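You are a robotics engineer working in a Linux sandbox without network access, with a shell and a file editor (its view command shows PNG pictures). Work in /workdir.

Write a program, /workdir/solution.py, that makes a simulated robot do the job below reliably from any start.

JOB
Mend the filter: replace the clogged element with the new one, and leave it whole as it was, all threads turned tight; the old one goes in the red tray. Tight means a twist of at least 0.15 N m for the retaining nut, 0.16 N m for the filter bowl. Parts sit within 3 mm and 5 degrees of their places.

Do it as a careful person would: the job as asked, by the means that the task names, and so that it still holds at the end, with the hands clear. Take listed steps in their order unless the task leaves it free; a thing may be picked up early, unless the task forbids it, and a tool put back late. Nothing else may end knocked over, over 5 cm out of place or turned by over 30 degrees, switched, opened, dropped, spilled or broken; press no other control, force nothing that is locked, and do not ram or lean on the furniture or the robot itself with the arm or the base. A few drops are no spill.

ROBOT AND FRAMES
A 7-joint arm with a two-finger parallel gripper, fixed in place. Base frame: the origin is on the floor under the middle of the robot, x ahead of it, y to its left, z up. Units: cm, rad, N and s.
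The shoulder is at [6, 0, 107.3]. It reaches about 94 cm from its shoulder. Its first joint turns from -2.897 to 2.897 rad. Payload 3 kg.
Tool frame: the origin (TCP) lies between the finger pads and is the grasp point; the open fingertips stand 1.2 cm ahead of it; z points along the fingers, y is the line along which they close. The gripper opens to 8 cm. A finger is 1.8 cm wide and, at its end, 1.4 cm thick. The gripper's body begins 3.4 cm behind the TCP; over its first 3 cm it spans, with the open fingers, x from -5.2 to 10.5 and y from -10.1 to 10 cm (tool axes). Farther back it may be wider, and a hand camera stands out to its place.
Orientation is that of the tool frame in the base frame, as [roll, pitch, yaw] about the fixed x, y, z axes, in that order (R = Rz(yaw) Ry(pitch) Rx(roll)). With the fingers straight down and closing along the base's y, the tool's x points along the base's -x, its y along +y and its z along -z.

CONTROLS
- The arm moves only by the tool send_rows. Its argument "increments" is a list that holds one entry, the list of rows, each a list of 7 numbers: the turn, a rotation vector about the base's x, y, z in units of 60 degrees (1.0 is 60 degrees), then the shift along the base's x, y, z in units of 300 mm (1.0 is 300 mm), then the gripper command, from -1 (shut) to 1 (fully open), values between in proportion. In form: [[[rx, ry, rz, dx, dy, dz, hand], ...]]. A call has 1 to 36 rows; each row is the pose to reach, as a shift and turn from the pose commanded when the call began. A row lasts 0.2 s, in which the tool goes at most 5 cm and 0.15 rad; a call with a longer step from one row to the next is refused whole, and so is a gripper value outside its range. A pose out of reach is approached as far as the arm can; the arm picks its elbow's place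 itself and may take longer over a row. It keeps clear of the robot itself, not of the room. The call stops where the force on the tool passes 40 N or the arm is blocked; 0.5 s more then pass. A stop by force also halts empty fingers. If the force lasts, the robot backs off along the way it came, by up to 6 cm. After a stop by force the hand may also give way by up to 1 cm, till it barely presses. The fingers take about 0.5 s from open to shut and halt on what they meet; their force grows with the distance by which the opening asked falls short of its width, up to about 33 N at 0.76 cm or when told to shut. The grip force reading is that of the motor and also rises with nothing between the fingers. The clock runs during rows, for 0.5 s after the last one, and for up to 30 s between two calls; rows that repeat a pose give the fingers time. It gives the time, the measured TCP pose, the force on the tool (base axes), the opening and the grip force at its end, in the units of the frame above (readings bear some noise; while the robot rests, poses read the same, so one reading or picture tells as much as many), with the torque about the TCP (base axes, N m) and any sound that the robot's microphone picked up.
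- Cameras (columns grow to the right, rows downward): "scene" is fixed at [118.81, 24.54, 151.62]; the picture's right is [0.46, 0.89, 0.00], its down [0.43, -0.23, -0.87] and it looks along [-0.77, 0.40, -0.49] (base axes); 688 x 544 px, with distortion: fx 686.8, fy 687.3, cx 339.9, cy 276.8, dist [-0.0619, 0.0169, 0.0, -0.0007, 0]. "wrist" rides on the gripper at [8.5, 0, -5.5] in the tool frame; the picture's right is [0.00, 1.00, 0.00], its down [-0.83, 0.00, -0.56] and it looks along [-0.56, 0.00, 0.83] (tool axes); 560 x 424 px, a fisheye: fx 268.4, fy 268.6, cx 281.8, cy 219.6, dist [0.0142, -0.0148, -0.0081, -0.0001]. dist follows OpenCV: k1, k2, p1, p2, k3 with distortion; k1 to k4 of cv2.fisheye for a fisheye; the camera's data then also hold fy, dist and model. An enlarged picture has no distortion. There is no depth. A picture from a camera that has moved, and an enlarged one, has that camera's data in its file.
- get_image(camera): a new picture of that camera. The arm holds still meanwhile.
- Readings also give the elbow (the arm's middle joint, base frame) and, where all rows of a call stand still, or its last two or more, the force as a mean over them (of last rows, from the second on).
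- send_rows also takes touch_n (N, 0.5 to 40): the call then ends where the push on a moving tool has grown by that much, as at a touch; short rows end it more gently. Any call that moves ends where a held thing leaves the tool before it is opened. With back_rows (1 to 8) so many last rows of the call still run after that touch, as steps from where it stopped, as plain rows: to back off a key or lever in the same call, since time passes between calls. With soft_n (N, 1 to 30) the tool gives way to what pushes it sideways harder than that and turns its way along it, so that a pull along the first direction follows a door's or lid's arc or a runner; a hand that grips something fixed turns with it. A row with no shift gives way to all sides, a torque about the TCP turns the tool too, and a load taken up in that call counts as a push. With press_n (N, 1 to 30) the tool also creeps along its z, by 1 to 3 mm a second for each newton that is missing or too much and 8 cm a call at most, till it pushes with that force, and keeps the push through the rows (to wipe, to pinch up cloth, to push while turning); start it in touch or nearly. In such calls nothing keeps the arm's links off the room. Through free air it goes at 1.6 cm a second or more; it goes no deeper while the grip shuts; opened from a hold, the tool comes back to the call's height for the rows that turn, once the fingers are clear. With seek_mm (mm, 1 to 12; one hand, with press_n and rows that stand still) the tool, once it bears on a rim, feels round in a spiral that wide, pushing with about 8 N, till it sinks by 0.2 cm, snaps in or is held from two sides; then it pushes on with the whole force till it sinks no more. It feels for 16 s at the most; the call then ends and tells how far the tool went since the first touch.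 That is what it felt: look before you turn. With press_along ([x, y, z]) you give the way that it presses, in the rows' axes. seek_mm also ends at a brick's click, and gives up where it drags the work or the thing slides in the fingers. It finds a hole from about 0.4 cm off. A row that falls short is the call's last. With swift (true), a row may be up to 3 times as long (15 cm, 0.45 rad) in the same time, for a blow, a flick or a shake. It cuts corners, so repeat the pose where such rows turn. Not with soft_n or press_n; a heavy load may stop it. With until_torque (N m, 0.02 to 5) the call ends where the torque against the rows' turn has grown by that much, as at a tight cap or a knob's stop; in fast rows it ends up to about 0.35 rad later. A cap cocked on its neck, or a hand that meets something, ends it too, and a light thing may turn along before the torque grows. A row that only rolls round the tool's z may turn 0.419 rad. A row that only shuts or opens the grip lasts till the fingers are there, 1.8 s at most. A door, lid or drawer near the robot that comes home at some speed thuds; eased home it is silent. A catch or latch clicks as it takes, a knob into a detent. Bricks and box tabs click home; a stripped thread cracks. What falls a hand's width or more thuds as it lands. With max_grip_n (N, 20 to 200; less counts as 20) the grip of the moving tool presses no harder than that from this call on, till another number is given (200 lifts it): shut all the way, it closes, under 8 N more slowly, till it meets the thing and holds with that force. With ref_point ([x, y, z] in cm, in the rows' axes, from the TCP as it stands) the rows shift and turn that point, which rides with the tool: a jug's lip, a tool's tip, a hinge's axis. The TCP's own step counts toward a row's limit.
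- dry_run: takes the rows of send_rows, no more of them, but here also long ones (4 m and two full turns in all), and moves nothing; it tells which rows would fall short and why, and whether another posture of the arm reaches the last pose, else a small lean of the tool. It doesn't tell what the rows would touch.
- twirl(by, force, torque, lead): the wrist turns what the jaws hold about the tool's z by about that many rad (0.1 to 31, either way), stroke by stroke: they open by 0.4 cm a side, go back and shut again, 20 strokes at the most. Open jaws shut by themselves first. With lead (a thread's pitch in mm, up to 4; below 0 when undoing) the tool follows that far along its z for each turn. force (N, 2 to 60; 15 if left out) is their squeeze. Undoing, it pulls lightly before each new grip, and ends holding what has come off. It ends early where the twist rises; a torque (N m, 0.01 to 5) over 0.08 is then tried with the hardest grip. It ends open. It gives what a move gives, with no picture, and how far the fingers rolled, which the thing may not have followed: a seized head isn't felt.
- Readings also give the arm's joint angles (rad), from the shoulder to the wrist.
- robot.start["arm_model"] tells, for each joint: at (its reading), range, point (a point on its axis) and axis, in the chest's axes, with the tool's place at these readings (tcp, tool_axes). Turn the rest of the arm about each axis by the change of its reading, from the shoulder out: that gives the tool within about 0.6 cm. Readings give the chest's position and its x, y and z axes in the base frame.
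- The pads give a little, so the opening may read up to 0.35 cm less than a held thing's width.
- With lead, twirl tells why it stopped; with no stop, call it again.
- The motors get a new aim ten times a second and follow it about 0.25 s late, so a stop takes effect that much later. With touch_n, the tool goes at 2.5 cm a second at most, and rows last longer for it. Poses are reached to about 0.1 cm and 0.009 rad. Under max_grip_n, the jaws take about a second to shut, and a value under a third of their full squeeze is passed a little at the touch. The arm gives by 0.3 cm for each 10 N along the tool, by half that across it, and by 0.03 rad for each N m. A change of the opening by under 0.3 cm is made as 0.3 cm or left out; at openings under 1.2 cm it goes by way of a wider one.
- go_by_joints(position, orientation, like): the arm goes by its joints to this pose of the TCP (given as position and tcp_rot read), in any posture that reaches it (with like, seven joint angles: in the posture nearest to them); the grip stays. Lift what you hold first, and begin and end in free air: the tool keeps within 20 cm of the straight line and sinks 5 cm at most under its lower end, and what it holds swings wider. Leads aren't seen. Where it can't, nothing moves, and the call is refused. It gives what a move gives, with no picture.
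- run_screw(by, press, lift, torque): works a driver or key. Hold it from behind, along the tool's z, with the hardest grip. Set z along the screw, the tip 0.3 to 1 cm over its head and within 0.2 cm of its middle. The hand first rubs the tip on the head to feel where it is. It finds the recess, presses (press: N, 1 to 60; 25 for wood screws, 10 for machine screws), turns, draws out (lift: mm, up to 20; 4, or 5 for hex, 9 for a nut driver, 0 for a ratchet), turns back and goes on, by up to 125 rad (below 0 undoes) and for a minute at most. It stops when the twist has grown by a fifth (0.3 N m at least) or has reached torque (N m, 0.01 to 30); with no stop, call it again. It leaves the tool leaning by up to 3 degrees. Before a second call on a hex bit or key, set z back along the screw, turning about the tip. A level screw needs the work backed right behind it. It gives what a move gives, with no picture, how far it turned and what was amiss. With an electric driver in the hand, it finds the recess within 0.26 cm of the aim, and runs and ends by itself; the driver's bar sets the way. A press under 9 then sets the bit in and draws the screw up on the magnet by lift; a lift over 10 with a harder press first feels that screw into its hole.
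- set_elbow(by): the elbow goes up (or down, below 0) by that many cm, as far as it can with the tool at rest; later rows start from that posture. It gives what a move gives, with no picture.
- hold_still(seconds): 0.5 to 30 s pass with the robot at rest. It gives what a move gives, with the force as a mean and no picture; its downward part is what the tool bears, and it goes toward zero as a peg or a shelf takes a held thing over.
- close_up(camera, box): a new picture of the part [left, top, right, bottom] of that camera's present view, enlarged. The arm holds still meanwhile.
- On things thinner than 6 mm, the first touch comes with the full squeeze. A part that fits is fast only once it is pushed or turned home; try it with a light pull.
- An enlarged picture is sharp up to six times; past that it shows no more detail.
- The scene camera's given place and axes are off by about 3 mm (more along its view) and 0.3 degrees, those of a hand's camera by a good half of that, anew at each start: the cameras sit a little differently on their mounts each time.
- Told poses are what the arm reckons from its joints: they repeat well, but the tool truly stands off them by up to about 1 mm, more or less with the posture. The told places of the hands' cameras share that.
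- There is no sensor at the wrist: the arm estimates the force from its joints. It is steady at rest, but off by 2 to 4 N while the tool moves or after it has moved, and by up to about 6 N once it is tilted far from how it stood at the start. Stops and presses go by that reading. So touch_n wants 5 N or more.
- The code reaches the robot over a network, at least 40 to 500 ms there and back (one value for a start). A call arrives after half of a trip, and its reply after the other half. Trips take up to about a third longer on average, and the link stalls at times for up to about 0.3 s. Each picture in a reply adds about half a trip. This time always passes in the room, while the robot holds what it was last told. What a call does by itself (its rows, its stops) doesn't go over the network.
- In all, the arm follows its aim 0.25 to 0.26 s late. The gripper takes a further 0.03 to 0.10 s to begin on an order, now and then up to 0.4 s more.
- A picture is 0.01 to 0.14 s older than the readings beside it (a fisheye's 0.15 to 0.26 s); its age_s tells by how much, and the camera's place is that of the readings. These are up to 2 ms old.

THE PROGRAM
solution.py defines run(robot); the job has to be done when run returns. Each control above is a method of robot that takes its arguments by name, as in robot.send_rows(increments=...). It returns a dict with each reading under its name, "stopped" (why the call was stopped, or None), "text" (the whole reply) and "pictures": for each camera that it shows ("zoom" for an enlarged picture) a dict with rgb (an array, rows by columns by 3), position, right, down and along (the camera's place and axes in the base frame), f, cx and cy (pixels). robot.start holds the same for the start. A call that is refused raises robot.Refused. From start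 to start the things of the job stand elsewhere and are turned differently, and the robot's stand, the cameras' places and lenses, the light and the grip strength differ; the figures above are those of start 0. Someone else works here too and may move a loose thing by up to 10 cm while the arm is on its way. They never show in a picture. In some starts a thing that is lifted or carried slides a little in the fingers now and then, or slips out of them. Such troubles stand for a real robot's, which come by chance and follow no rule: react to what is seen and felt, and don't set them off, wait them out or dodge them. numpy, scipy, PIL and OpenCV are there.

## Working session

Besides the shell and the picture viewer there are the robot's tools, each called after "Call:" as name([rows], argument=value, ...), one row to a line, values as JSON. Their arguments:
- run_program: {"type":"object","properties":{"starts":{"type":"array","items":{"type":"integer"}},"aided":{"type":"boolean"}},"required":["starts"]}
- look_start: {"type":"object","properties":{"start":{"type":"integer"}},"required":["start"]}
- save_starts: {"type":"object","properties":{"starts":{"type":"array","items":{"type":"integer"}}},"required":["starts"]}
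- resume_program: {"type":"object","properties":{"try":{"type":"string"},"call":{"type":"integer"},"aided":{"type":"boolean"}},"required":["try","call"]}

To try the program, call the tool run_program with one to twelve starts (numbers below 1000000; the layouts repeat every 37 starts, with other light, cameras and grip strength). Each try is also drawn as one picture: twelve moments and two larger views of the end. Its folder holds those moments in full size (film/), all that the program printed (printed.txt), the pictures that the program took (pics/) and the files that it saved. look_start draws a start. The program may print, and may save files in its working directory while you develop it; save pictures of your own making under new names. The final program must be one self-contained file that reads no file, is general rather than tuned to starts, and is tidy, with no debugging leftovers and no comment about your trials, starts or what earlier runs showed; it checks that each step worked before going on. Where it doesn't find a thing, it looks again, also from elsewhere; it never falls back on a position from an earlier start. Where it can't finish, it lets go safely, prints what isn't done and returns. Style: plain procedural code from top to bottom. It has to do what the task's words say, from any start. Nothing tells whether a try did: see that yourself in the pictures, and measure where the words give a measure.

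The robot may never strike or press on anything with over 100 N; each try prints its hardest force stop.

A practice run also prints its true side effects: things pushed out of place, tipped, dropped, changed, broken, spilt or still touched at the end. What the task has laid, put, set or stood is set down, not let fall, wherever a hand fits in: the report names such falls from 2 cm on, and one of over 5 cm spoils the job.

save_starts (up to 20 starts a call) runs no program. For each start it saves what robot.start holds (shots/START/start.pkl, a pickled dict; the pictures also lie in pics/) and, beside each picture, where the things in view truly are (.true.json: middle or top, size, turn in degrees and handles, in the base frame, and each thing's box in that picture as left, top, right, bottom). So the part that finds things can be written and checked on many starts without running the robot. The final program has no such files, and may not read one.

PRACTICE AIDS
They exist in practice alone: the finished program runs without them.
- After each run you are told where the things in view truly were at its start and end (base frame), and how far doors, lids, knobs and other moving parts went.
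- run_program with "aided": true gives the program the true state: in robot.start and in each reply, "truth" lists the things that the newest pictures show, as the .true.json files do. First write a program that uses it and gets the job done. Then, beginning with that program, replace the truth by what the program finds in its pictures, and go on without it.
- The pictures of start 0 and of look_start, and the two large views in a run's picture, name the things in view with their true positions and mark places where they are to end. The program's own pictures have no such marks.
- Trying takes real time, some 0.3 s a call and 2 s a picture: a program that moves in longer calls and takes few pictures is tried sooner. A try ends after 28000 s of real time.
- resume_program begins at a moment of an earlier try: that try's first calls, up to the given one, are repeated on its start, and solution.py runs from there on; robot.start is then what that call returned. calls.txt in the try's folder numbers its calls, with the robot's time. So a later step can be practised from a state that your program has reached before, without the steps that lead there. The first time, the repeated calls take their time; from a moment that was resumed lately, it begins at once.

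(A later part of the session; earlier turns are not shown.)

```bash
cd /workdir && cat p4_job.py
```

```text
# ---------------------------------------------------------------- choosing grips

ANY_TILT = np.arange(0, np.pi + 0.1, 0.1)


def tilt_of(name):
    return np.arccos(np.clip(where[name][1][2, 2], -1, 1))


def grip_width(name, place, turn, tcp, tool):
    """How wide a part at that pose is between the fingers of the tool at that pose."""
    if "element" in name and abs(turn[:, 2] @ tool[:, 1]) > 0.7:
        return 2 * THINGS[name]["origin"]
    widths = THINGS[name]["widths"]
    return widths[min(widths, key=lambda along: abs(along - (tcp - place) @ turn[:, 2]))]


def standing_grips(name):
    """Ways to take a part that stands, from any side: a cost, where the fingertips go, the line along which they
    close, the way they point before any lean, and the part's turn once they have squared it up."""
    place, turn = where[name]
    axis = turn[:, 2] * np.sign(turn[2, 2])
    for closing, _, _ in yaws(24):
        yield (50 * (axis @ closing) ** 2, place + THINGS[name]["grip"] * axis - 1.2 * UP, closing, -UP,
               turned(swing(axis, axis - (axis @ closing) * closing)) @ turn)


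def lying_grips(name):
    """The same for a part that lies: across it, also a little askew or rolled. An element may go either end up, and
    can be taken by its ends too, if need be so high up that the fingers stay over the tray's rim."""
    place, turn = where[name]
    ends = [turn, turn @ np.diag([1.0, -1.0, -1.0])] if "element" in name else [turn]
    if "element" in name:
        for end, rise in itertools.product(ends, (-0.7, 1.3, 1.45)):
            yield 12 + 3 * rise, place + rise * UP, unit(end[:, 2] * [1, 1, 0]), -UP, turn
    skews = np.arange(-1.5, 1.6, 0.3) if name == "nut" else (-0.3, 0, 0.3)
    floor = foot(name, place, turn)
    for rank, (along, width) in enumerate(THINGS[name]["widths"].items()):
        for end, skew, roll in itertools.product(ends, skews, (0, -0.25, 0.25)):
            squared = turned(UP * skew) @ end
            middle = place + along * (squared if name == "nut" else end)[:, 2]
            depth = min(1.2, 3.5 - width / 2, middle[2] - floor - 0.4 - (width / 2 + 2.2) * abs(roll))
            across = unit(np.cross(UP, squared[:, 2]))
            closing, down = np.array([across, -UP]) @ turned(np.cross(across, UP) * roll).T
            cost = 50 * skew ** 2 + 20 * abs(roll) + 2 * min(rank, 1)
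            if depth > 0.4 or not roll:
                yield from ((cost, middle + depth * down, side * closing, down, squared) for side in (1, -1))


def grips(name):
    """Ways to take a part that keep the palm off it: a cost, the tool's pose, and the part's turn in the fingers."""
    points = points_of(name)
    for cost, tips, closing, down, end in (standing_grips if abs(where[name][1][2, 2]) > 0.7 else lying_grips)(name):
        for lean in np.radians(np.arange(-50, 51, 5)):
            along = turned(closing * lean) @ down
            tcp = tips - (1.2 * np.cos(lean) + 0.9 * abs(np.sin(lean))) * down
            turn = np.c_[np.cross(closing, along), closing, along]
            if in_reach(tcp, turn) and clearance(points, PALM["pieces"], tcp, turn) > 0.2:
                yield cost, tcp, turn, end


def best_placing(name, offset, twist, target, tilt):
    """The easiest (cost, place, turn) of the tool that sets a part, held like this, on the target at that tilt. A
    part is best laid with its top toward the robot, as it is easiest to stand up from there."""
    points, down, options = obstacles(name), np.diag([-1.0, 1.0, -1.0]), [(np.inf, None, None)]
    (x, y, z), width = down @ twist[:, 2], grip_width(name, offset, twist, np.zeros(3), LEVEL)
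    leans = [side - np.arctan2(x, z) for side in {tilt, -tilt}]
    if abs(y) > 0.7:    # held by its ends, it can only be laid down
        leans = [-0.3, 0.0, 0.3] if abs(tilt - np.pi / 2) < 0.05 else []
    for lean in leans:
        leaning = turned([0, lean, 0]) @ down
        middle = target - foot(name, np.zeros(3), leaning @ twist) * UP
        for turn in [spin @ leaning for spin in yaws(24)]:
            tcp = middle - turn @ offset
            rolling = abs(wrist_roll(tcp, turn) - now["reply"]["joint angles"][6])
            away = (tilt > 1) * (1 + turn @ twist[:, 2] @ unit((target - SHOULDER) * [1, 1, 0]))
            options.append((awkwardness(tcp, turn, width, 1.5, points) + 0.05 * rolling + 3 * away, tcp, turn))
    return min(options, key=lambda option: option[0])


def best_grip(name, target, tilts):
    """The easiest grip on a part from which the hand can set it on the target at one of these tilts, the less the
    better: the tool's pose, the part's turn in the fingers and that tilt. Gives None if there is no such grip."""
    points, place = obstacles(name), where[name][0]
    options = [(cost + awkwardness(tcp, turn, grip_width(name, place, end, tcp, turn), 2.4, points), tcp, turn, end)
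               for cost, tcp, turn, end in grips(name)]
    options.sort(key=lambda option: option[0])
    least, best = np.inf, None
    for tilt in tilts:
        placings, extra = {}, 50 * (tilt - tilts[0])
        for cost, tcp, turn, end in options:
            if cost + extra >= least:
                break
            hold = (*np.round(end[:, 2] @ turn, 2), round((tcp - place) @ end[:, 2]))
            if hold not in placings:
                placings[hold] = best_placing(name, (place - tcp) @ turn, turn.T @ end, target, tilt)[0] + extra
            if cost + placings[hold] < least:
                least, best = cost + placings[hold], (tcp, turn, end, tilt)
    return best


def free_spot(name, spared=None):
    """A bare place for a part, near where it is, in easy reach and away from the bench's front, with room round it,
    and well away from the spared part."""
    (axis, turn), here = where["head"], where[name][0] if name in where else held_pose(*tool_pose())[0]
    spots = grid(axis, 21, 1.0)
    spots = spots[(np.linalg.norm((spots - SHOULDER)[:, :2], axis=1) < 76) & ((spots - axis) @ turn[:, 1] > -10.5)]
    bare = spatial.cKDTree(np.vstack([now["taken"], axis])).query(spots)[0]
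    others = list(where.keys() - {name})
    gaps = np.array([distance(spots + 0.3 * UP, THINGS[other]["pieces"], *where[other]) for other in others])
    room = np.min(gaps + [[3 * (other in ("tray", "board")) - 7 * (other == spared)] for other in others], axis=0)
    worth = (np.minimum(room, 12) + 2 * np.minimum(room, 7) + 2 * np.minimum(bare, 5) - 100 * (gaps.min(axis=0) < 3.5)
             - 0.4 * np.linalg.norm((spots - here)[:, :2], axis=1) + 0.3 * np.minimum((spots - axis) @ turn[:, 1], -3))
    return spots[np.argmax(worth)]


# ---------------------------------------------------------------- handling parts

def reach_round(name, tcp, turn):
    """Brings the open fingers round a part, looking at it again at each stage."""
    now["part"], offset = name, tcp - where[name][0]
    over = points_of(name)[:, 2].max() + 2.3 - tcp[2]
    set_opening(grip_width(name, *where[name], tcp, turn) + 2.4)
    travel(tcp + over * UP, turn)
    for height in (over + 3, over, 0):
        if on_filter(name):
            height_on_filter(name, look())
        elif not track(name, look()):
            now["barred"].append((tcp, turn))
            raise Mishap(f"the {name} isn't where it was")
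        goal = where[name][0] + offset + height * UP
        move(np.r_[goal[:2], now["aim"][0][2]])
        if goal[2] < now["aim"][0][2] - 0.15 and move(goal, step=0.5, touch_n=7):
            now["barred"].append((goal, turn))
            raise Mishap(f"the hand met something on its way to the {name}")


def take_hold(name):
    """Shuts the fingers in small steps and notes the part as held, if they stand at its width."""
    width = grip_width(name, *where[name], *now["aim"])
    steps = [opening for opening in width + np.arange(1.6, -0.5, -0.5) if opening < now["reply"]["opening"]]
    call("send_rows", increments=[[[0] * 6 + [float(opening) / 4 - 1] for opening in steps + [0]]])
    set_opening(0)
    if abs(now["reply"]["opening"] - width) > 0.9:
        raise Mishap(f"the fingers missed the {name}")
    (place, turn), (tcp, tool) = where.pop(name), tool_pose()
    now["held"] = (name, (place - tcp) @ tool * [1, 0, 1], tool.T @ turn)


def shun(place):
    now["taken"] = np.vstack([now["taken"], [*place[:2], BENCH]])


def pick(name, target, tilts=(0.0,)):
    """Takes hold of a loose part so that it can be set on the target at one of these tilts. Gives that tilt."""
    grip = best_grip(name, target, tilts)
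    if not grip:
        make_room(name)
        raise Mishap(f"the hand had no room to take the {name}")
    tcp, turn, end, tilt = grip
    reach_round(name, tcp, turn)
    where[name] = (where[name][0], end)
    take_hold(name)
    return tilt


def neighbours(name, radius):
    """The parts loose on the bench within the radius of this one, the nearest first."""
    apart = {other: np.linalg.norm(where[other][0] - where[name][0]) for other in PARTS - {name}}
    return [other for other in sorted(apart, key=apart.get)
            if apart[other] < radius and not on_filter(other) and not in_tray(other)]


def make_room(name):
    """Moves the nearest part that may be in the hand's way to this one."""
    for other in neighbours(name, 17):
        shun(where[other][0])
        target = free_spot(other, name)
        if best_grip(other, target, ANY_TILT):
            pick(other, target, ANY_TILT)
            return put_aside(name)


def carry_over(target, tilt=0.0):
    """Brings the held part over the target, by its measured place in the fingers."""
    cost, tcp, turn = best_placing(*now["held"], target, tilt)
    if cost == np.inf:
        shun(target)
        raise Mishap(f"the hand has no room to put the {now['held'][0]} down")
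    travel(tcp, turn)
    line_up(target)


def line_up(target):
    """Measures the held part, and the filter if that is the target, and shifts the one over the other."""
    view = look()
    measure_held(view)
    if np.linalg.norm((target - where["head"][0])[:2]) < 1 and track("head", view):
        target = where["head"][0]
    for _ in range(2):
        shift = (target - held_pose(*tool_pose())[0]) * [1, 1, 0]
        if np.linalg.norm(shift) > 0.05:
            move(now["aim"][0] + shift)


def gap_over(target):
    return foot(now["held"][0], *held_pose(*tool_pose())) - target[2]


def approach(target):
    """Lowers the held part till it is just over the target. Gives False if it meets something before."""
    return gap_over(target) < 1.4 or not move(now["aim"][0] - (gap_over(target) - 1.2) * UP, step=0.5, touch_n=7)


def lower(target):
    """Lowers the held part till it bears on something. Gives how far over the target it then is."""
    if approach(target):
        move(now["aim"][0] - (gap_over(target) + 0.7) * UP, step=0.15, touch_n=5.5)
    return gap_over(target)


def hand_off():
    """Opens the fingers and lifts them straight up, over whatever stood between them."""
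    if now["held"]:
        release()
    set_opening(max(now["opening"], now["reply"]["opening"] + 1.5))
    place, turn = now["aim"]
    move(np.r_[place[:2], min(place[2] + lowest(turn) + 2.5, max(place[2], OVERHEAD))])


def set_down(target):
    """Lowers the held part onto the target, lets go and looks whether it stays there."""
    name = now["held"][0]
    gap = lower(target)
    if gap > 1.0:
        shun(target)
        raise Mishap(f"something is in the way of the {name}")
    hand_off()
    where[name] = (where[name][0] - gap * UP, where[name][1])
    if tilt_of(name) > 0.1 or not track(name, look()):
        find(name, target)


def put_aside(spared=None):
    """Sets the held part on a free place of the bench, upright if the hand can, or else as near to that as it can."""
    target = free_spot(now["held"][0], spared)
    tilts = [tilt for tilt in ANY_TILT if best_placing(*now["held"], target, tilt)[0] < np.inf]
    carry_over(target, min(tilts, default=0.0))
    set_down(target)


def stand_up(name):
    """Tips a part that lies or is upside down back onto its foot, in as many grips as that takes."""
    thing = THINGS[name]
    rights_itself = ANY_TILT < 0.9 * np.arctan2(thing["pieces"][0]["radius"], thing["origin"])
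    for _ in range(3):
        if tilt_of(name) > 0.3:
            pick(name, free_spot(name), ANY_TILT[rights_itself | ((ANY_TILT > 1.5) & (ANY_TILT < tilt_of(name) + 0.1))])
            put_aside()
    if tilt_of(name) > 0.3:
        shun(where[name][0])
        raise Mishap(f"the {name} doesn't stand up")


def recover():
    """Gets the hand empty and clear after a mishap, resets the arm's posture after several, and finds the part that
    was last reached for and any that it may have knocked."""
    if now["held"]:
        put_aside()
    else:
        hand_off()
        if now["attempt"] > 1 and now["aim"][0][2] > OVERHEAD - 2:
            face(where["head"][0])
        find(now["part"], where[now["part"]][0])
        for other in neighbours(now["part"], 9):
            find(other, where[other][0])


# ---------------------------------------------------------------- the steps of the job

def reach_on_filter(name):
    """Brings the fingers closely round a part on the filter, upright, from another side at each attempt."""
    tcp = where[name][0] + THINGS[name]["grip"] * UP
    reach_round(name, tcp, pointing_down(tcp, (-0.8, 0.3, -1.9)[now["attempt"] % 3]))
    set_opening(now["opening"] - 1.4)


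def lifts_off(name):
    """Takes hold of a part on the filter and pulls lightly. Gives True if it comes, or else lets go of it again."""
    take_hold(name)
    place = now["aim"][0]
    if not move(place + 0.9 * UP, step=0.15, touch_n=8):
        return True
    move(place)
    where[name], now["held"] = (place - THINGS[name]["grip"] * UP, LEVEL), None
    set_opening(now["reply"]["opening"] + 1.0)
    return False


def take_off(name):
    """Unscrews the bowl or the nut and stands it on the bench. One that has fallen back askew is just lifted away."""
    thing = THINGS[name]
    if not on_filter(name):
        if distance(where["head"][0] + THINGS["nut"]["seat"] * UP, thing["pieces"], *where[name]) < 3.3:
            pick(name, free_spot(name), ANY_TILT)
            put_aside()
        return
    for _ in range(6):
        reach_on_filter(name)
        if where[name][0][2] > BENCH + thing["seat"] + thing["thread"] - 0.15 and lifts_off(name):
            return put_aside()
        start = tool_pose()[0]
        if "come off" in call("twirl", by=-30, force=30, lead=-thing["pitch"], torque=0.8):
            where[name] = (where[name][0] + (tool_pose()[0][2] - start[2]) * UP, LEVEL)
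            take_hold(name)
            return put_aside()
        hand_off()
    raise Mishap(f"the {name} doesn't come off")


def tray_floor():
    return drawn_in(where["tray"][0], 79.2, BENCH + FLOORS["tray"][0])


def discard(name):
    """Sets a part down in the tray and checks that it is in there. If it has fallen in, the step is done anew."""
    find("tray", where["tray"][0])
    if now["attempt"] > 3 and in_tray(name):
        print(f"The {name} fell into the tray, and the hand can't take it again to set it down.")
        return
    tilt = pick(name, tray_floor(), [np.pi / 2 * (abs(where[name][1][2, 2]) < 0.7)])
    move(now["aim"][0] + 4.2 * UP, step=1.5)
    carry_over(tray_floor(), tilt)
    score, *pose = spot_tray("tray", [look()], where["tray"][0], 12)
    if score > 0.65 and np.linalg.norm(pose[0] - where["tray"][0]) > 0.7:
        where["tray"] = tuple(pose)
        carry_over(tray_floor(), tilt)
    set_down(tray_floor())
    find("tray", where["tray"][0])
    if not in_tray(name):
        raise Mishap(f"the {name} isn't in the tray")


def put_on(name):
    """Sets a part on its seat or on the start of its thread, and checks that it sits there."""
    thing = THINGS[name]
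    if not on_filter(name) or where[name][0][2] > BENCH + thing["seat"] + thing["thread"] + 0.3:
        stand_up(name)
        target = where["head"][0] + (thing["seat"] + thing["thread"] - thing["origin"]) * UP
        pick(name, target)
        carry_over(target)
        if approach(target):
            line_up(target)
            lower(target)
        if gap_over(target) > 0.25:
            call("send_rows", increments=[[[0] * 6 + [-1]] * 5], press_n=8, press_along=[0, 0, -1], seek_mm=5)
            measure_held(look())
        if abs(gap_over(target)) > 0.35:
            raise Mishap(f"the {name} doesn't go onto the filter")
        hand_off()
        if height_on_filter(name, look()) > thing["thread"] + 0.3:
            raise Mishap(f"the {name} doesn't sit on the filter")


def screw_on(name):
    """Puts the nut or the bowl back and turns it tight; if it jams or doesn't catch, takes it off again."""
    pitch = THINGS[name]["pitch"]
    put_on(name)
    for _ in range(6):
        reach_on_filter(name)
        tight = "rose to the torque" in call("twirl", by=30, force=30, lead=pitch, torque=0.25)
        hand_off()
        seated = height_on_filter(name, look()) < 0.2
        if tight and seated:
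            reach_on_filter(name)
            for torque in (0.3, 0.35):
                call("twirl", by=0.6, force=30, lead=pitch, torque=torque)
            return hand_off()
        if tight:
            break
    take_off(name)
    raise Mishap(f"the {name} doesn't screw down")


def check_tray(name):
    """Looks whether the part is still in the tray, and puts it back if it isn't."""
    views = look_round(where["tray"][0])
    find("tray", where["tray"][0], views)
    find(name, where["tray"][0], views)
    if not in_tray(name):
        discard(name)


def survey():
    views = find_filter()
    find_board(views)
    find("tray", where["head"][0], views)
    find("new element", where["head"][0], views)
    map_bench(views)


def persist(step, name):
    """Does a step; after a mishap it recovers and tries again, unless the same mishap keeps coming back."""
    now["part"], mishaps = name, []
    while True:
        now["attempt"] = len(mishaps)
        try:
            if mishaps:
                recover()
            return step(name)
        except Mishap as mishap:
            mishaps.append(str(mishap))
            if mishaps.count(mishaps[-1]) > (15 if "slipped" in mishaps[-1] else 5):
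                raise
            print(f"Trying again, as {mishap}.")


def withdraw():
    """Puts down what the hand still holds, and leaves the hand open and clear of everything."""
    if now["held"]:
        try:
            put_aside()
        except Trouble:
            if now["held"]:
                lower(BENCH * UP)
    hand_off()
    place = drawn_in(now["aim"][0], 62, 104)
    travel(place, pointing_down(place, -0.8))


def run(robot):
    now.update(robot=robot, reply=robot.start, opening=8.0, held=None, mount=np.zeros(6), barred=[],
               taken=np.zeros((0, 3)), clutter=np.zeros((0, 3)))
    now["aim"] = tool_pose()
    where.clear()
    steps = [(take_off, "bowl", "take the bowl off"),
             (take_off, "nut", "take the nut off"),
             (discard, "old element", "put the old element in the tray"),
             (put_on, "new element", "put the new element on"),
             (screw_on, "nut", "screw the nut tight"),
             (screw_on, "bowl", "screw the bowl tight"),
             (check_tray, "old element", "check that the old element is still in the tray")]
    try:
        survey()
        while steps:
            persist(*steps[0][:2])
            steps.pop(0)
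        print("The filter is mended: new element in, nut and bowl tight, old element in the tray.")
    except (Trouble, robot.Refused) as trouble:
        print(f"Stopped, as {trouble}. Not done: {'; '.join(step[2] for step in steps)}.")
    try:
        withdraw()
    except (Trouble, robot.Refused) as trouble:
        print(f"The hand isn't clear, as {trouble}.")
```

```bash
cd /workdir && cat p1_see.py
```

```text
"""Replaces the element of a bench filter: bowl off, nut off, old element out, new one in, nut and bowl on, tight."""
import itertools

import cv2
import numpy as np
from scipy import ndimage, spatial
from scipy.spatial.transform import Rotation

BENCH = 74.0
OVERHEAD = 97.0     # the hand is over everything on the bench from this height on
SHOULDER = np.array([6.0, 0.0, 107.3])
UP = np.array([0.0, 0.0, 1.0])
LEVEL = np.eye(3)


# ---------------------------------------------------------------- shapes

def unit(v):
    return v / np.maximum(np.linalg.norm(v, axis=-1, keepdims=True), 1e-9)


def turned(vector):
    return Rotation.from_rotvec(vector).as_matrix()


def drum(radius, low, high, tone=0.0):
    """A cylinder about z. Its tone is its contrast with what lies round it: below 0 dark, above 0 pale."""
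    return dict(middle=np.array([0, 0, (low + high) / 2]), half=np.array([0, 0, (high - low) / 2]),
                radius=radius, tone=tone)


def block(xs, ys, zs, tone=0.0):
    spans = np.array([xs, ys, zs], float)
    return dict(middle=spans.mean(axis=1), half=np.ptp(spans, axis=1) / 2, radius=0.0, tone=tone)


def edge_samples(piece, spacing):
    """Samples along a piece's edges: point, direction, the normals of the two faces that meet there, tone, and the
    least steepness of view that shows them, which matters for a hole drawn as a piece with no height."""
    if piece["radius"]:
        angles = np.linspace(0, 2 * np.pi, int(8 / spacing) * 2 + 1, endpoint=False)
        corners = piece["radius"] / np.cos(angles[1] / 2) * np.c_[np.cos(angles), np.sin(angles), 0 * angles]
    else:
        corners = np.array([[-1, -1, 0], [1, -1, 0], [1, 1, 0], [-1, 1, 0]]) * piece["half"]
    sides = np.roll(corners, -1, axis=0) - corners
    normals = unit(np.cross(sides, UP))
    rise = piece["half"][2] * UP
    rows = []
    for i, (corner, side) in enumerate(zip(corners + piece["middle"], sides)):
        count = max(1, round(np.linalg.norm(side) / spacing))
        for share in (np.arange(count) + 0.5) / count:
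            rows += [[*(corner + share * side + end * rise), *unit(side), *normals[i], *(end * UP)] for end in (-1, 1)]
        count = round(2 * rise[2] / spacing)
        for share in (np.arange(count) + 0.5) / max(count, 1):
            rows.append([*(corner + (2 * share - 1) * rise), *UP, *normals[i], *normals[i - 1]])
    return np.c_[rows, np.tile([piece["tone"], -1.0 if rise[2] else 0.35], (len(rows), 1))]


def shape(*pieces, origin=0.0, spacing=0.6, layer="tone", **facts):
    """A rigid thing, its origin so high over its foot, with fine edge samples to fit and rough ones to search."""
    pieces = [dict(piece, middle=piece["middle"] - origin * UP) for piece in pieces]
    fine, rough = (np.vstack([edge_samples(piece, step) for piece in pieces]) for step in (spacing, 2.2 * spacing))
    return dict(facts, pieces=pieces, origin=origin, layer=layer, points=fine[:, :3],
                fine=fine[fine[:, 12] != 0], rough=rough[rough[:, 12] != 0])


def distance(points, pieces, place, turn):
    """Signed distance of base-frame points from the pieces of a thing at that pose."""
    local = (points - place) @ turn
    nearest = np.full(local.shape[:-1], np.inf)
    for piece in pieces:
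        x, y, z = np.moveaxis(abs(local - piece["middle"]) - piece["half"], -1, 0)
        flat = np.hypot(np.maximum(x, 0), np.maximum(y, 0)) + np.minimum(np.maximum(x, y), 0) - piece["radius"]
        solid = np.hypot(np.maximum(flat, 0), np.maximum(z, 0)) + np.minimum(np.maximum(flat, z), 0)
        nearest = np.minimum(nearest, solid)
    return nearest


def fingers(opening):
    half = opening / 2
    return [block((-0.9, 0.9), sorted((side * half, side * (half + thick))), zs)
            for side in (-1, 1) for thick, zs in ((1.5, (-1.2, 1.2)), (2.8, (-3.4, -1.2)))]


PALM = shape(block((-5.2, 3.5), (-10.1, 10.1), (-11, -3.4)), block((3.5, 10.5), (-3.5, 3.5), (-9, -3.4)),
             drum(6.5, -30, -11), spacing=2)
PLATE = block((-6, 6), (-5, 5), (0, 0.6), -0.25)
FILTER = shape(dict(PLATE, tone=-0.15), drum(2.89, 3.2, 12.05, -0.15), drum(1.65, 12.05, 14.2, -0.15))
BOARD_LEAN = turned([-0.49, 0, 0])
FLOORS = {"head": (0.6, 3.2), "tray": (0.4,)}     # how high a part rests on the first pieces of these things
PARTS = {"bowl", "nut", "old element", "new element"}

# Of a part: grip is how far over its middle the fingers take it standing; widths gives the places along its axis
# where they can take it lying, the best first, and how wide it is there; rests are the (tilt, height of its middle)
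# in which it can lie on the bench; seat is the height of its middle over the bench when fitted; thread is how much
# higher it sits before it is screwed down; sure is how much of its outline must show before it counts as found.
THINGS = {
    "head": shape(PLATE, drum(3.57, 0.6, 3.2), block((-5.8, 5.8), (-0.9, 0.9), (0.6, 2.8)), drum(0.3, 3.2, 9.6)),
    "tray": shape(block((-5.5, 5.5), (-5.5, 5.5), (0, 3.5), 0.25),
                  *[block((-5.5, 5.5), (-5.5, 5.5), (z, z)) for z in (0.9, 1.8, 2.7)], layer="pink", sure=0.5),
    "board": shape(block((-21, 21), (0, 0.3), (0, 30), 0.15),
                   *[block((-21, 21), (0, 0.3), (z, z)) for z in range(2, 30, 2)], spacing=1.2),
    "bowl": shape(drum(2.87, 0, 1.3, -0.2), drum(2.8, 0, 8.85, -0.04), drum(2.89, 8.4, 8.85, -0.3),
                  drum(1.58, 8.85, 11, -0.2), origin=5.5, grip=5.0, widths={5.0: 3.3, 2.0: 5.7, -1.0: 5.7, -4.0: 5.7},
                  rests=[(0, 5.5), (np.pi / 2, 2.88)], seat=8.7, thread=0.55, pitch=2, sure=0.55),
    "nut": shape(drum(1.58, 0, 0.35, 0.15), drum(1.25, 0.35, 1.8, 0.1), drum(0.33, 1.8, 1.8, -0.2), origin=0.9,
                 grip=1.05, widths={0.75: 2.5, -0.4: 3.1}, rests=[(0, 0.9), (np.pi, 0.9), (1.73, 1.42)],
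                 seat=9.3, thread=0.7, pitch=1, sure=0.82),
    "old element": shape(drum(1.98, 0, 5.2, -0.4), origin=2.6, grip=1.7, widths={0.0: 3.95, 1.4: 3.95},
                         rests=[(0, 2.6), (np.pi / 2, 1.98)], seat=5.8, thread=0.0, sure=0.6),
    "new element": shape(drum(1.98, 0, 0.4, -0.25), drum(1.85, 0.4, 4.8, -0.08), drum(1.98, 4.8, 5.2, -0.45),
                         origin=2.6, grip=1.7, widths={1.4: 3.95, 0.0: 3.95}, rests=[(0, 2.6), (np.pi / 2, 1.98)],
                         seat=5.8, thread=0.0, sure=0.6),
}


# ---------------------------------------------------------------- pictures

def as_view(picture):
    view = dict(picture, position=np.array(picture["position"], float), hiders=[],
                axes=np.array([picture["right"], picture["down"], picture["along"]], float).T)
    red, green, blue = cv2.split(cv2.GaussianBlur(picture["rgb"].astype(np.float32), (0, 0), 0.6))
    view["tone"] = 0.3 * red + green + blue + 5
    view["pink"] = np.maximum(red - 2 * green + blue, 40) + 40
    return view


def remounted(view, error):
    """The view with its camera shifted and turned by an error given in the camera's own axes."""
    return dict(view, position=view["position"] + view["axes"] @ error[:3], axes=view["axes"] @ turned(error[3:]))


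def project(view, points):
    """Pixels of base-frame points, and whether the picture holds them."""
    x, y, z = ((points - view["position"]) @ view["axes"]).T
    if view.get("model") == "fisheye":
        off = np.maximum(np.hypot(x, y), 1e-9)
        angle = np.arctan2(off, z)
        scale = angle * np.polyval([*view["dist"][::-1], 1], angle ** 2) / off
        a, b, seen = x * scale, y * scale, (angle < 1.05) & (y < 0.76 * z)
    else:
        k1, k2, p1, p2, k3 = view.get("dist", [0] * 5)
        a, b = x / np.maximum(z, 1), y / np.maximum(z, 1)
        r2 = a * a + b * b
        scale, seen = np.polyval([k3, k2, k1, 1], r2), (z > 1) & (r2 < 1)
        a, b = a * scale + 2 * p1 * a * b + p2 * (r2 + 2 * a * a), b * scale + p1 * (r2 + 2 * b * b) + 2 * p2 * a * b
    u, v = view["f"] * a + view["cx"] - 0.5, view.get("fy", view["f"]) * b + view["cy"] - 0.5
    rows, columns = view["tone"].shape
    return u, v, seen & (u > 1) & (v > 1) & (u < columns - 2) & (v < rows - 2)


def sample(view, points, layer="tone"):
    """A layer of the picture at base-frame points; NaN where the picture doesn't hold them."""
    u, v, seen = project(view, points.reshape(-1, 3))
    values = np.full(len(u), np.nan)
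    values[seen] = ndimage.map_coordinates(view[layer], [v[seen], u[seen]], order=1)
    return values.reshape(points.shape[:-1])


def hidden(view, points, hiders, margin=0.0):
    """Whether any of the (pieces, place, turn) stands between these points and the camera."""
    rays = view["position"] - points
    steps = points[:, None] + np.linspace(0, 0.9, 60)[:, None] ** 1.5 * rays[:, None]
    blocked = np.zeros(len(points), bool)
    for hider in hiders:
        blocked |= distance(steps, *hider).min(axis=1) < margin
    return blocked


def outline(view, edges, places, turn):
    """The edge samples on a thing's outline at each place: which place, point, outward direction and tone."""
    points, along, first, second = (edges[:, k:k + 3] @ turn.T for k in (0, 3, 6, 9))
    to_camera = view["position"] - places
    facing = [to_camera @ normal.T - np.sum(points * normal, axis=1) for normal in (first, second)]
    owner, index = np.nonzero((facing[0] * facing[1] < 0) & (unit(to_camera) @ turn[:, 2:] > edges[:, 13]))
    across = unit(np.cross(along[index], to_camera[owner] - points[index]))
    across *= np.sign(np.sum(across * (first + second)[index], axis=1))[:, None]
    return owner, places[owner] + points[index], across, edges[index, 12]


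def open_outline(view, thing, place, turn):
    """The outline samples of a thing at one pose that nothing hides, with no piece of like tone behind them."""
    _, points, across, tone = outline(view, thing["fine"], place[None], turn)
    itself, nearer = [(thing["pieces"], place, turn)], unit(view["position"] - points)
    keep = ~hidden(view, points + 0.05 * across + 0.1 * nearer, itself) & ~hidden(view, points, view["hiders"], 0.15)
    for sign in np.unique(np.sign(tone)):
        alike = [piece for piece in thing["pieces"] if sign * piece["tone"] >= 0.1]
        keep &= (sign * tone < 0) | ~hidden(view, points + 0.1 * across - 3 * nearer, [(alike, place, turn)])
    return points[keep], across[keep], tone[keep]


def agreement(view, points, across, tone, probe, layer):
    """How much of its expected contrast each outline sample shows; NaN outside the picture."""
    inside, outside = sample(view, points - probe * across, layer), sample(view, points + probe * across, layer)
    return np.clip(np.sign(tone) * (inside - outside) / (inside + outside), -abs(tone), abs(tone))


def rough_match(views, thing, places, turn, probe):
    """How well the pictures show the thing's outline at each of many places, up to 1."""
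    shown, expected, whole = np.zeros((3, len(places)))
    for view in views:
        owner, points, across, tone = outline(view, thing["rough"], places, turn)
        contrast = agreement(view, points, across, tone, probe, thing["layer"])
        shown += np.bincount(owner, np.nan_to_num(contrast), len(places))
        expected += np.bincount(owner, np.isfinite(contrast) * abs(tone), len(places))
        whole += np.bincount(owner, abs(tone), len(places))
    return shown / np.maximum(expected, 0.4 * whole + 1e-9)


def fine_match(views, thing, place, turn):
    """How well the pictures show the thing's unhidden outline at exactly this pose, up to 1."""
    shown, expected, count = 0.0, 1e-9, 0
    for view in views:
        points, across, tone = open_outline(view, thing, place, turn)
        probe = np.clip(1.6 * np.linalg.norm(place - view["position"]) / view["f"], 0.13, 0.4)
        contrast = agreement(view, points, across, tone, probe, thing["layer"])
        seen = np.isfinite(contrast)
        shown, expected, count = shown + contrast[seen].sum(), expected + abs(tone[seen]).sum(), count + seen.sum()
    return shown / expected * min(1.0, count / 20)


def edge_offsets(view, thing, place, turn, reach):
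    """Outline samples, their outward directions, how far out the picture has each edge, and how clearly."""
    points, across, tone = open_outline(view, thing, place, turn)
    stride = np.maximum(reach / 8, 0.3 * np.linalg.norm(points - view["position"], axis=1) / view["f"])
    lines = points[:, None] + (stride[:, None] * np.arange(-11, 12))[..., None] * across[:, None]
    profile = np.nan_to_num(sample(view, lines, thing["layer"]))
    drop = (profile[:, :-6] - profile[:, 6:]) / (profile.mean(axis=1) * tone + 1e-9)[:, None]
    drop *= profile.all(axis=1)[:, None]
    spots = np.arange(-8, 9)
    best = np.argmax(drop * (1 - 0.4 * (spots / 8) ** 2), axis=1)
    peak = drop[np.arange(len(best)), best]
    crest = np.maximum(drop - 0.6 * peak[:, None], 0) * (abs(spots - spots[best][:, None]) <= 4)
    offset = stride * (crest @ spots) / np.maximum(crest.sum(axis=1), 1e-9)
    return points, across, offset, np.clip(peak - 0.2, 0, 1) * np.minimum(abs(tone) / 0.2, 1)


def refine(views, thing, place, turn, give, reach, axes=LEVEL, mount=None):
    """Fits a thing's pose to the pictures' edges. The six numbers of give say how freely it shifts along and turns
    about each of the axes. With mount, the error of the camera's mount is fitted too and added to it."""
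    give = np.r_[give, [0.12] * 3, [0.002] * 3] if mount is not None else np.r_[give, [0] * 6]
    moved = np.zeros(12)
    for width in np.maximum(reach * np.array([1, 1, 0.6, 0.4, 0.25, 0.2]), 0.14):
        rows, offsets, weights = [], [], []
        for view in views:
            view = remounted(view, give[6:] * moved[6:])
            points, across, offset, clarity = edge_offsets(view, thing, place, turn, width)
            rows.append(np.c_[across @ axes, np.cross(points - place, across) @ axes, -across @ view["axes"],
                              -np.cross(points - view["position"], across) @ view["axes"]])
            offsets.append(offset)
            weights.append(clarity)
        rows, offsets, weights = np.vstack(rows) * give, np.concatenate(offsets), np.concatenate(weights)
        step = np.zeros(12)
        for tolerance in np.array([2, 1, 0.5, 0.3, 0.3, 0.3]) * width:
            pull = rows.T * weights / (1 + ((offsets - rows @ step) / tolerance) ** 2) ** 2 / 0.08 ** 2
            step = np.linalg.solve(pull @ rows + np.eye(12), pull @ offsets - moved)
        moved += step
        place, turn = place + axes @ (give * step)[:3], turned(axes @ (give * step)[3:6]) @ turn
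    if mount is not None:
        mount += give[6:] * moved[6:]
    return place, turn


def grid(centre, radius, step, z=BENCH):
    steps = np.arange(-round(radius / step), round(radius / step) + 1) * step
    offsets = np.stack(np.meshgrid(steps, steps), axis=-1).reshape(-1, 2)
    offsets = offsets[np.linalg.norm(offsets, axis=1) <= radius]
    return np.c_[centre[:2] + offsets, np.full(len(offsets), z)]


def yaws(count, span=2 * np.pi):
    return [turned(UP * span * k / count) for k in range(count)]


def search(views, thing, places, turns, probe, count=4):
    """The best few (score, place, turn) of a thing among the given places and turns, set apart from each other."""
    scores = np.array([rough_match(views, thing, places, turn, probe) for turn in turns])
    best, scores, found = scores.argmax(axis=0), scores.max(axis=0), []
    while len(found) < count and np.any(scores > 0):
        k = np.argmax(scores)
        found.append((scores[k], places[k], turns[best[k]]))
        scores[np.linalg.norm(places - places[k], axis=1) < 4 * probe] = 0
    return found


def best_of(fits):
    return max([(0.0, None, None), *fits], key=lambda fit: fit[0])


def fits_among(views, thing, places, turns, probe, give, count=1, axes=LEVEL):
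    """Searches, fits the best few, and gives the (score, place, turn) of each."""
    poses = [refine(views, thing, place, turn, give, 1.5 * probe, axes)
             for _, place, turn in search(views, thing, places, turns, probe, count)]
    return [(fine_match(views, thing, *pose), *pose) for pose in poses]
```

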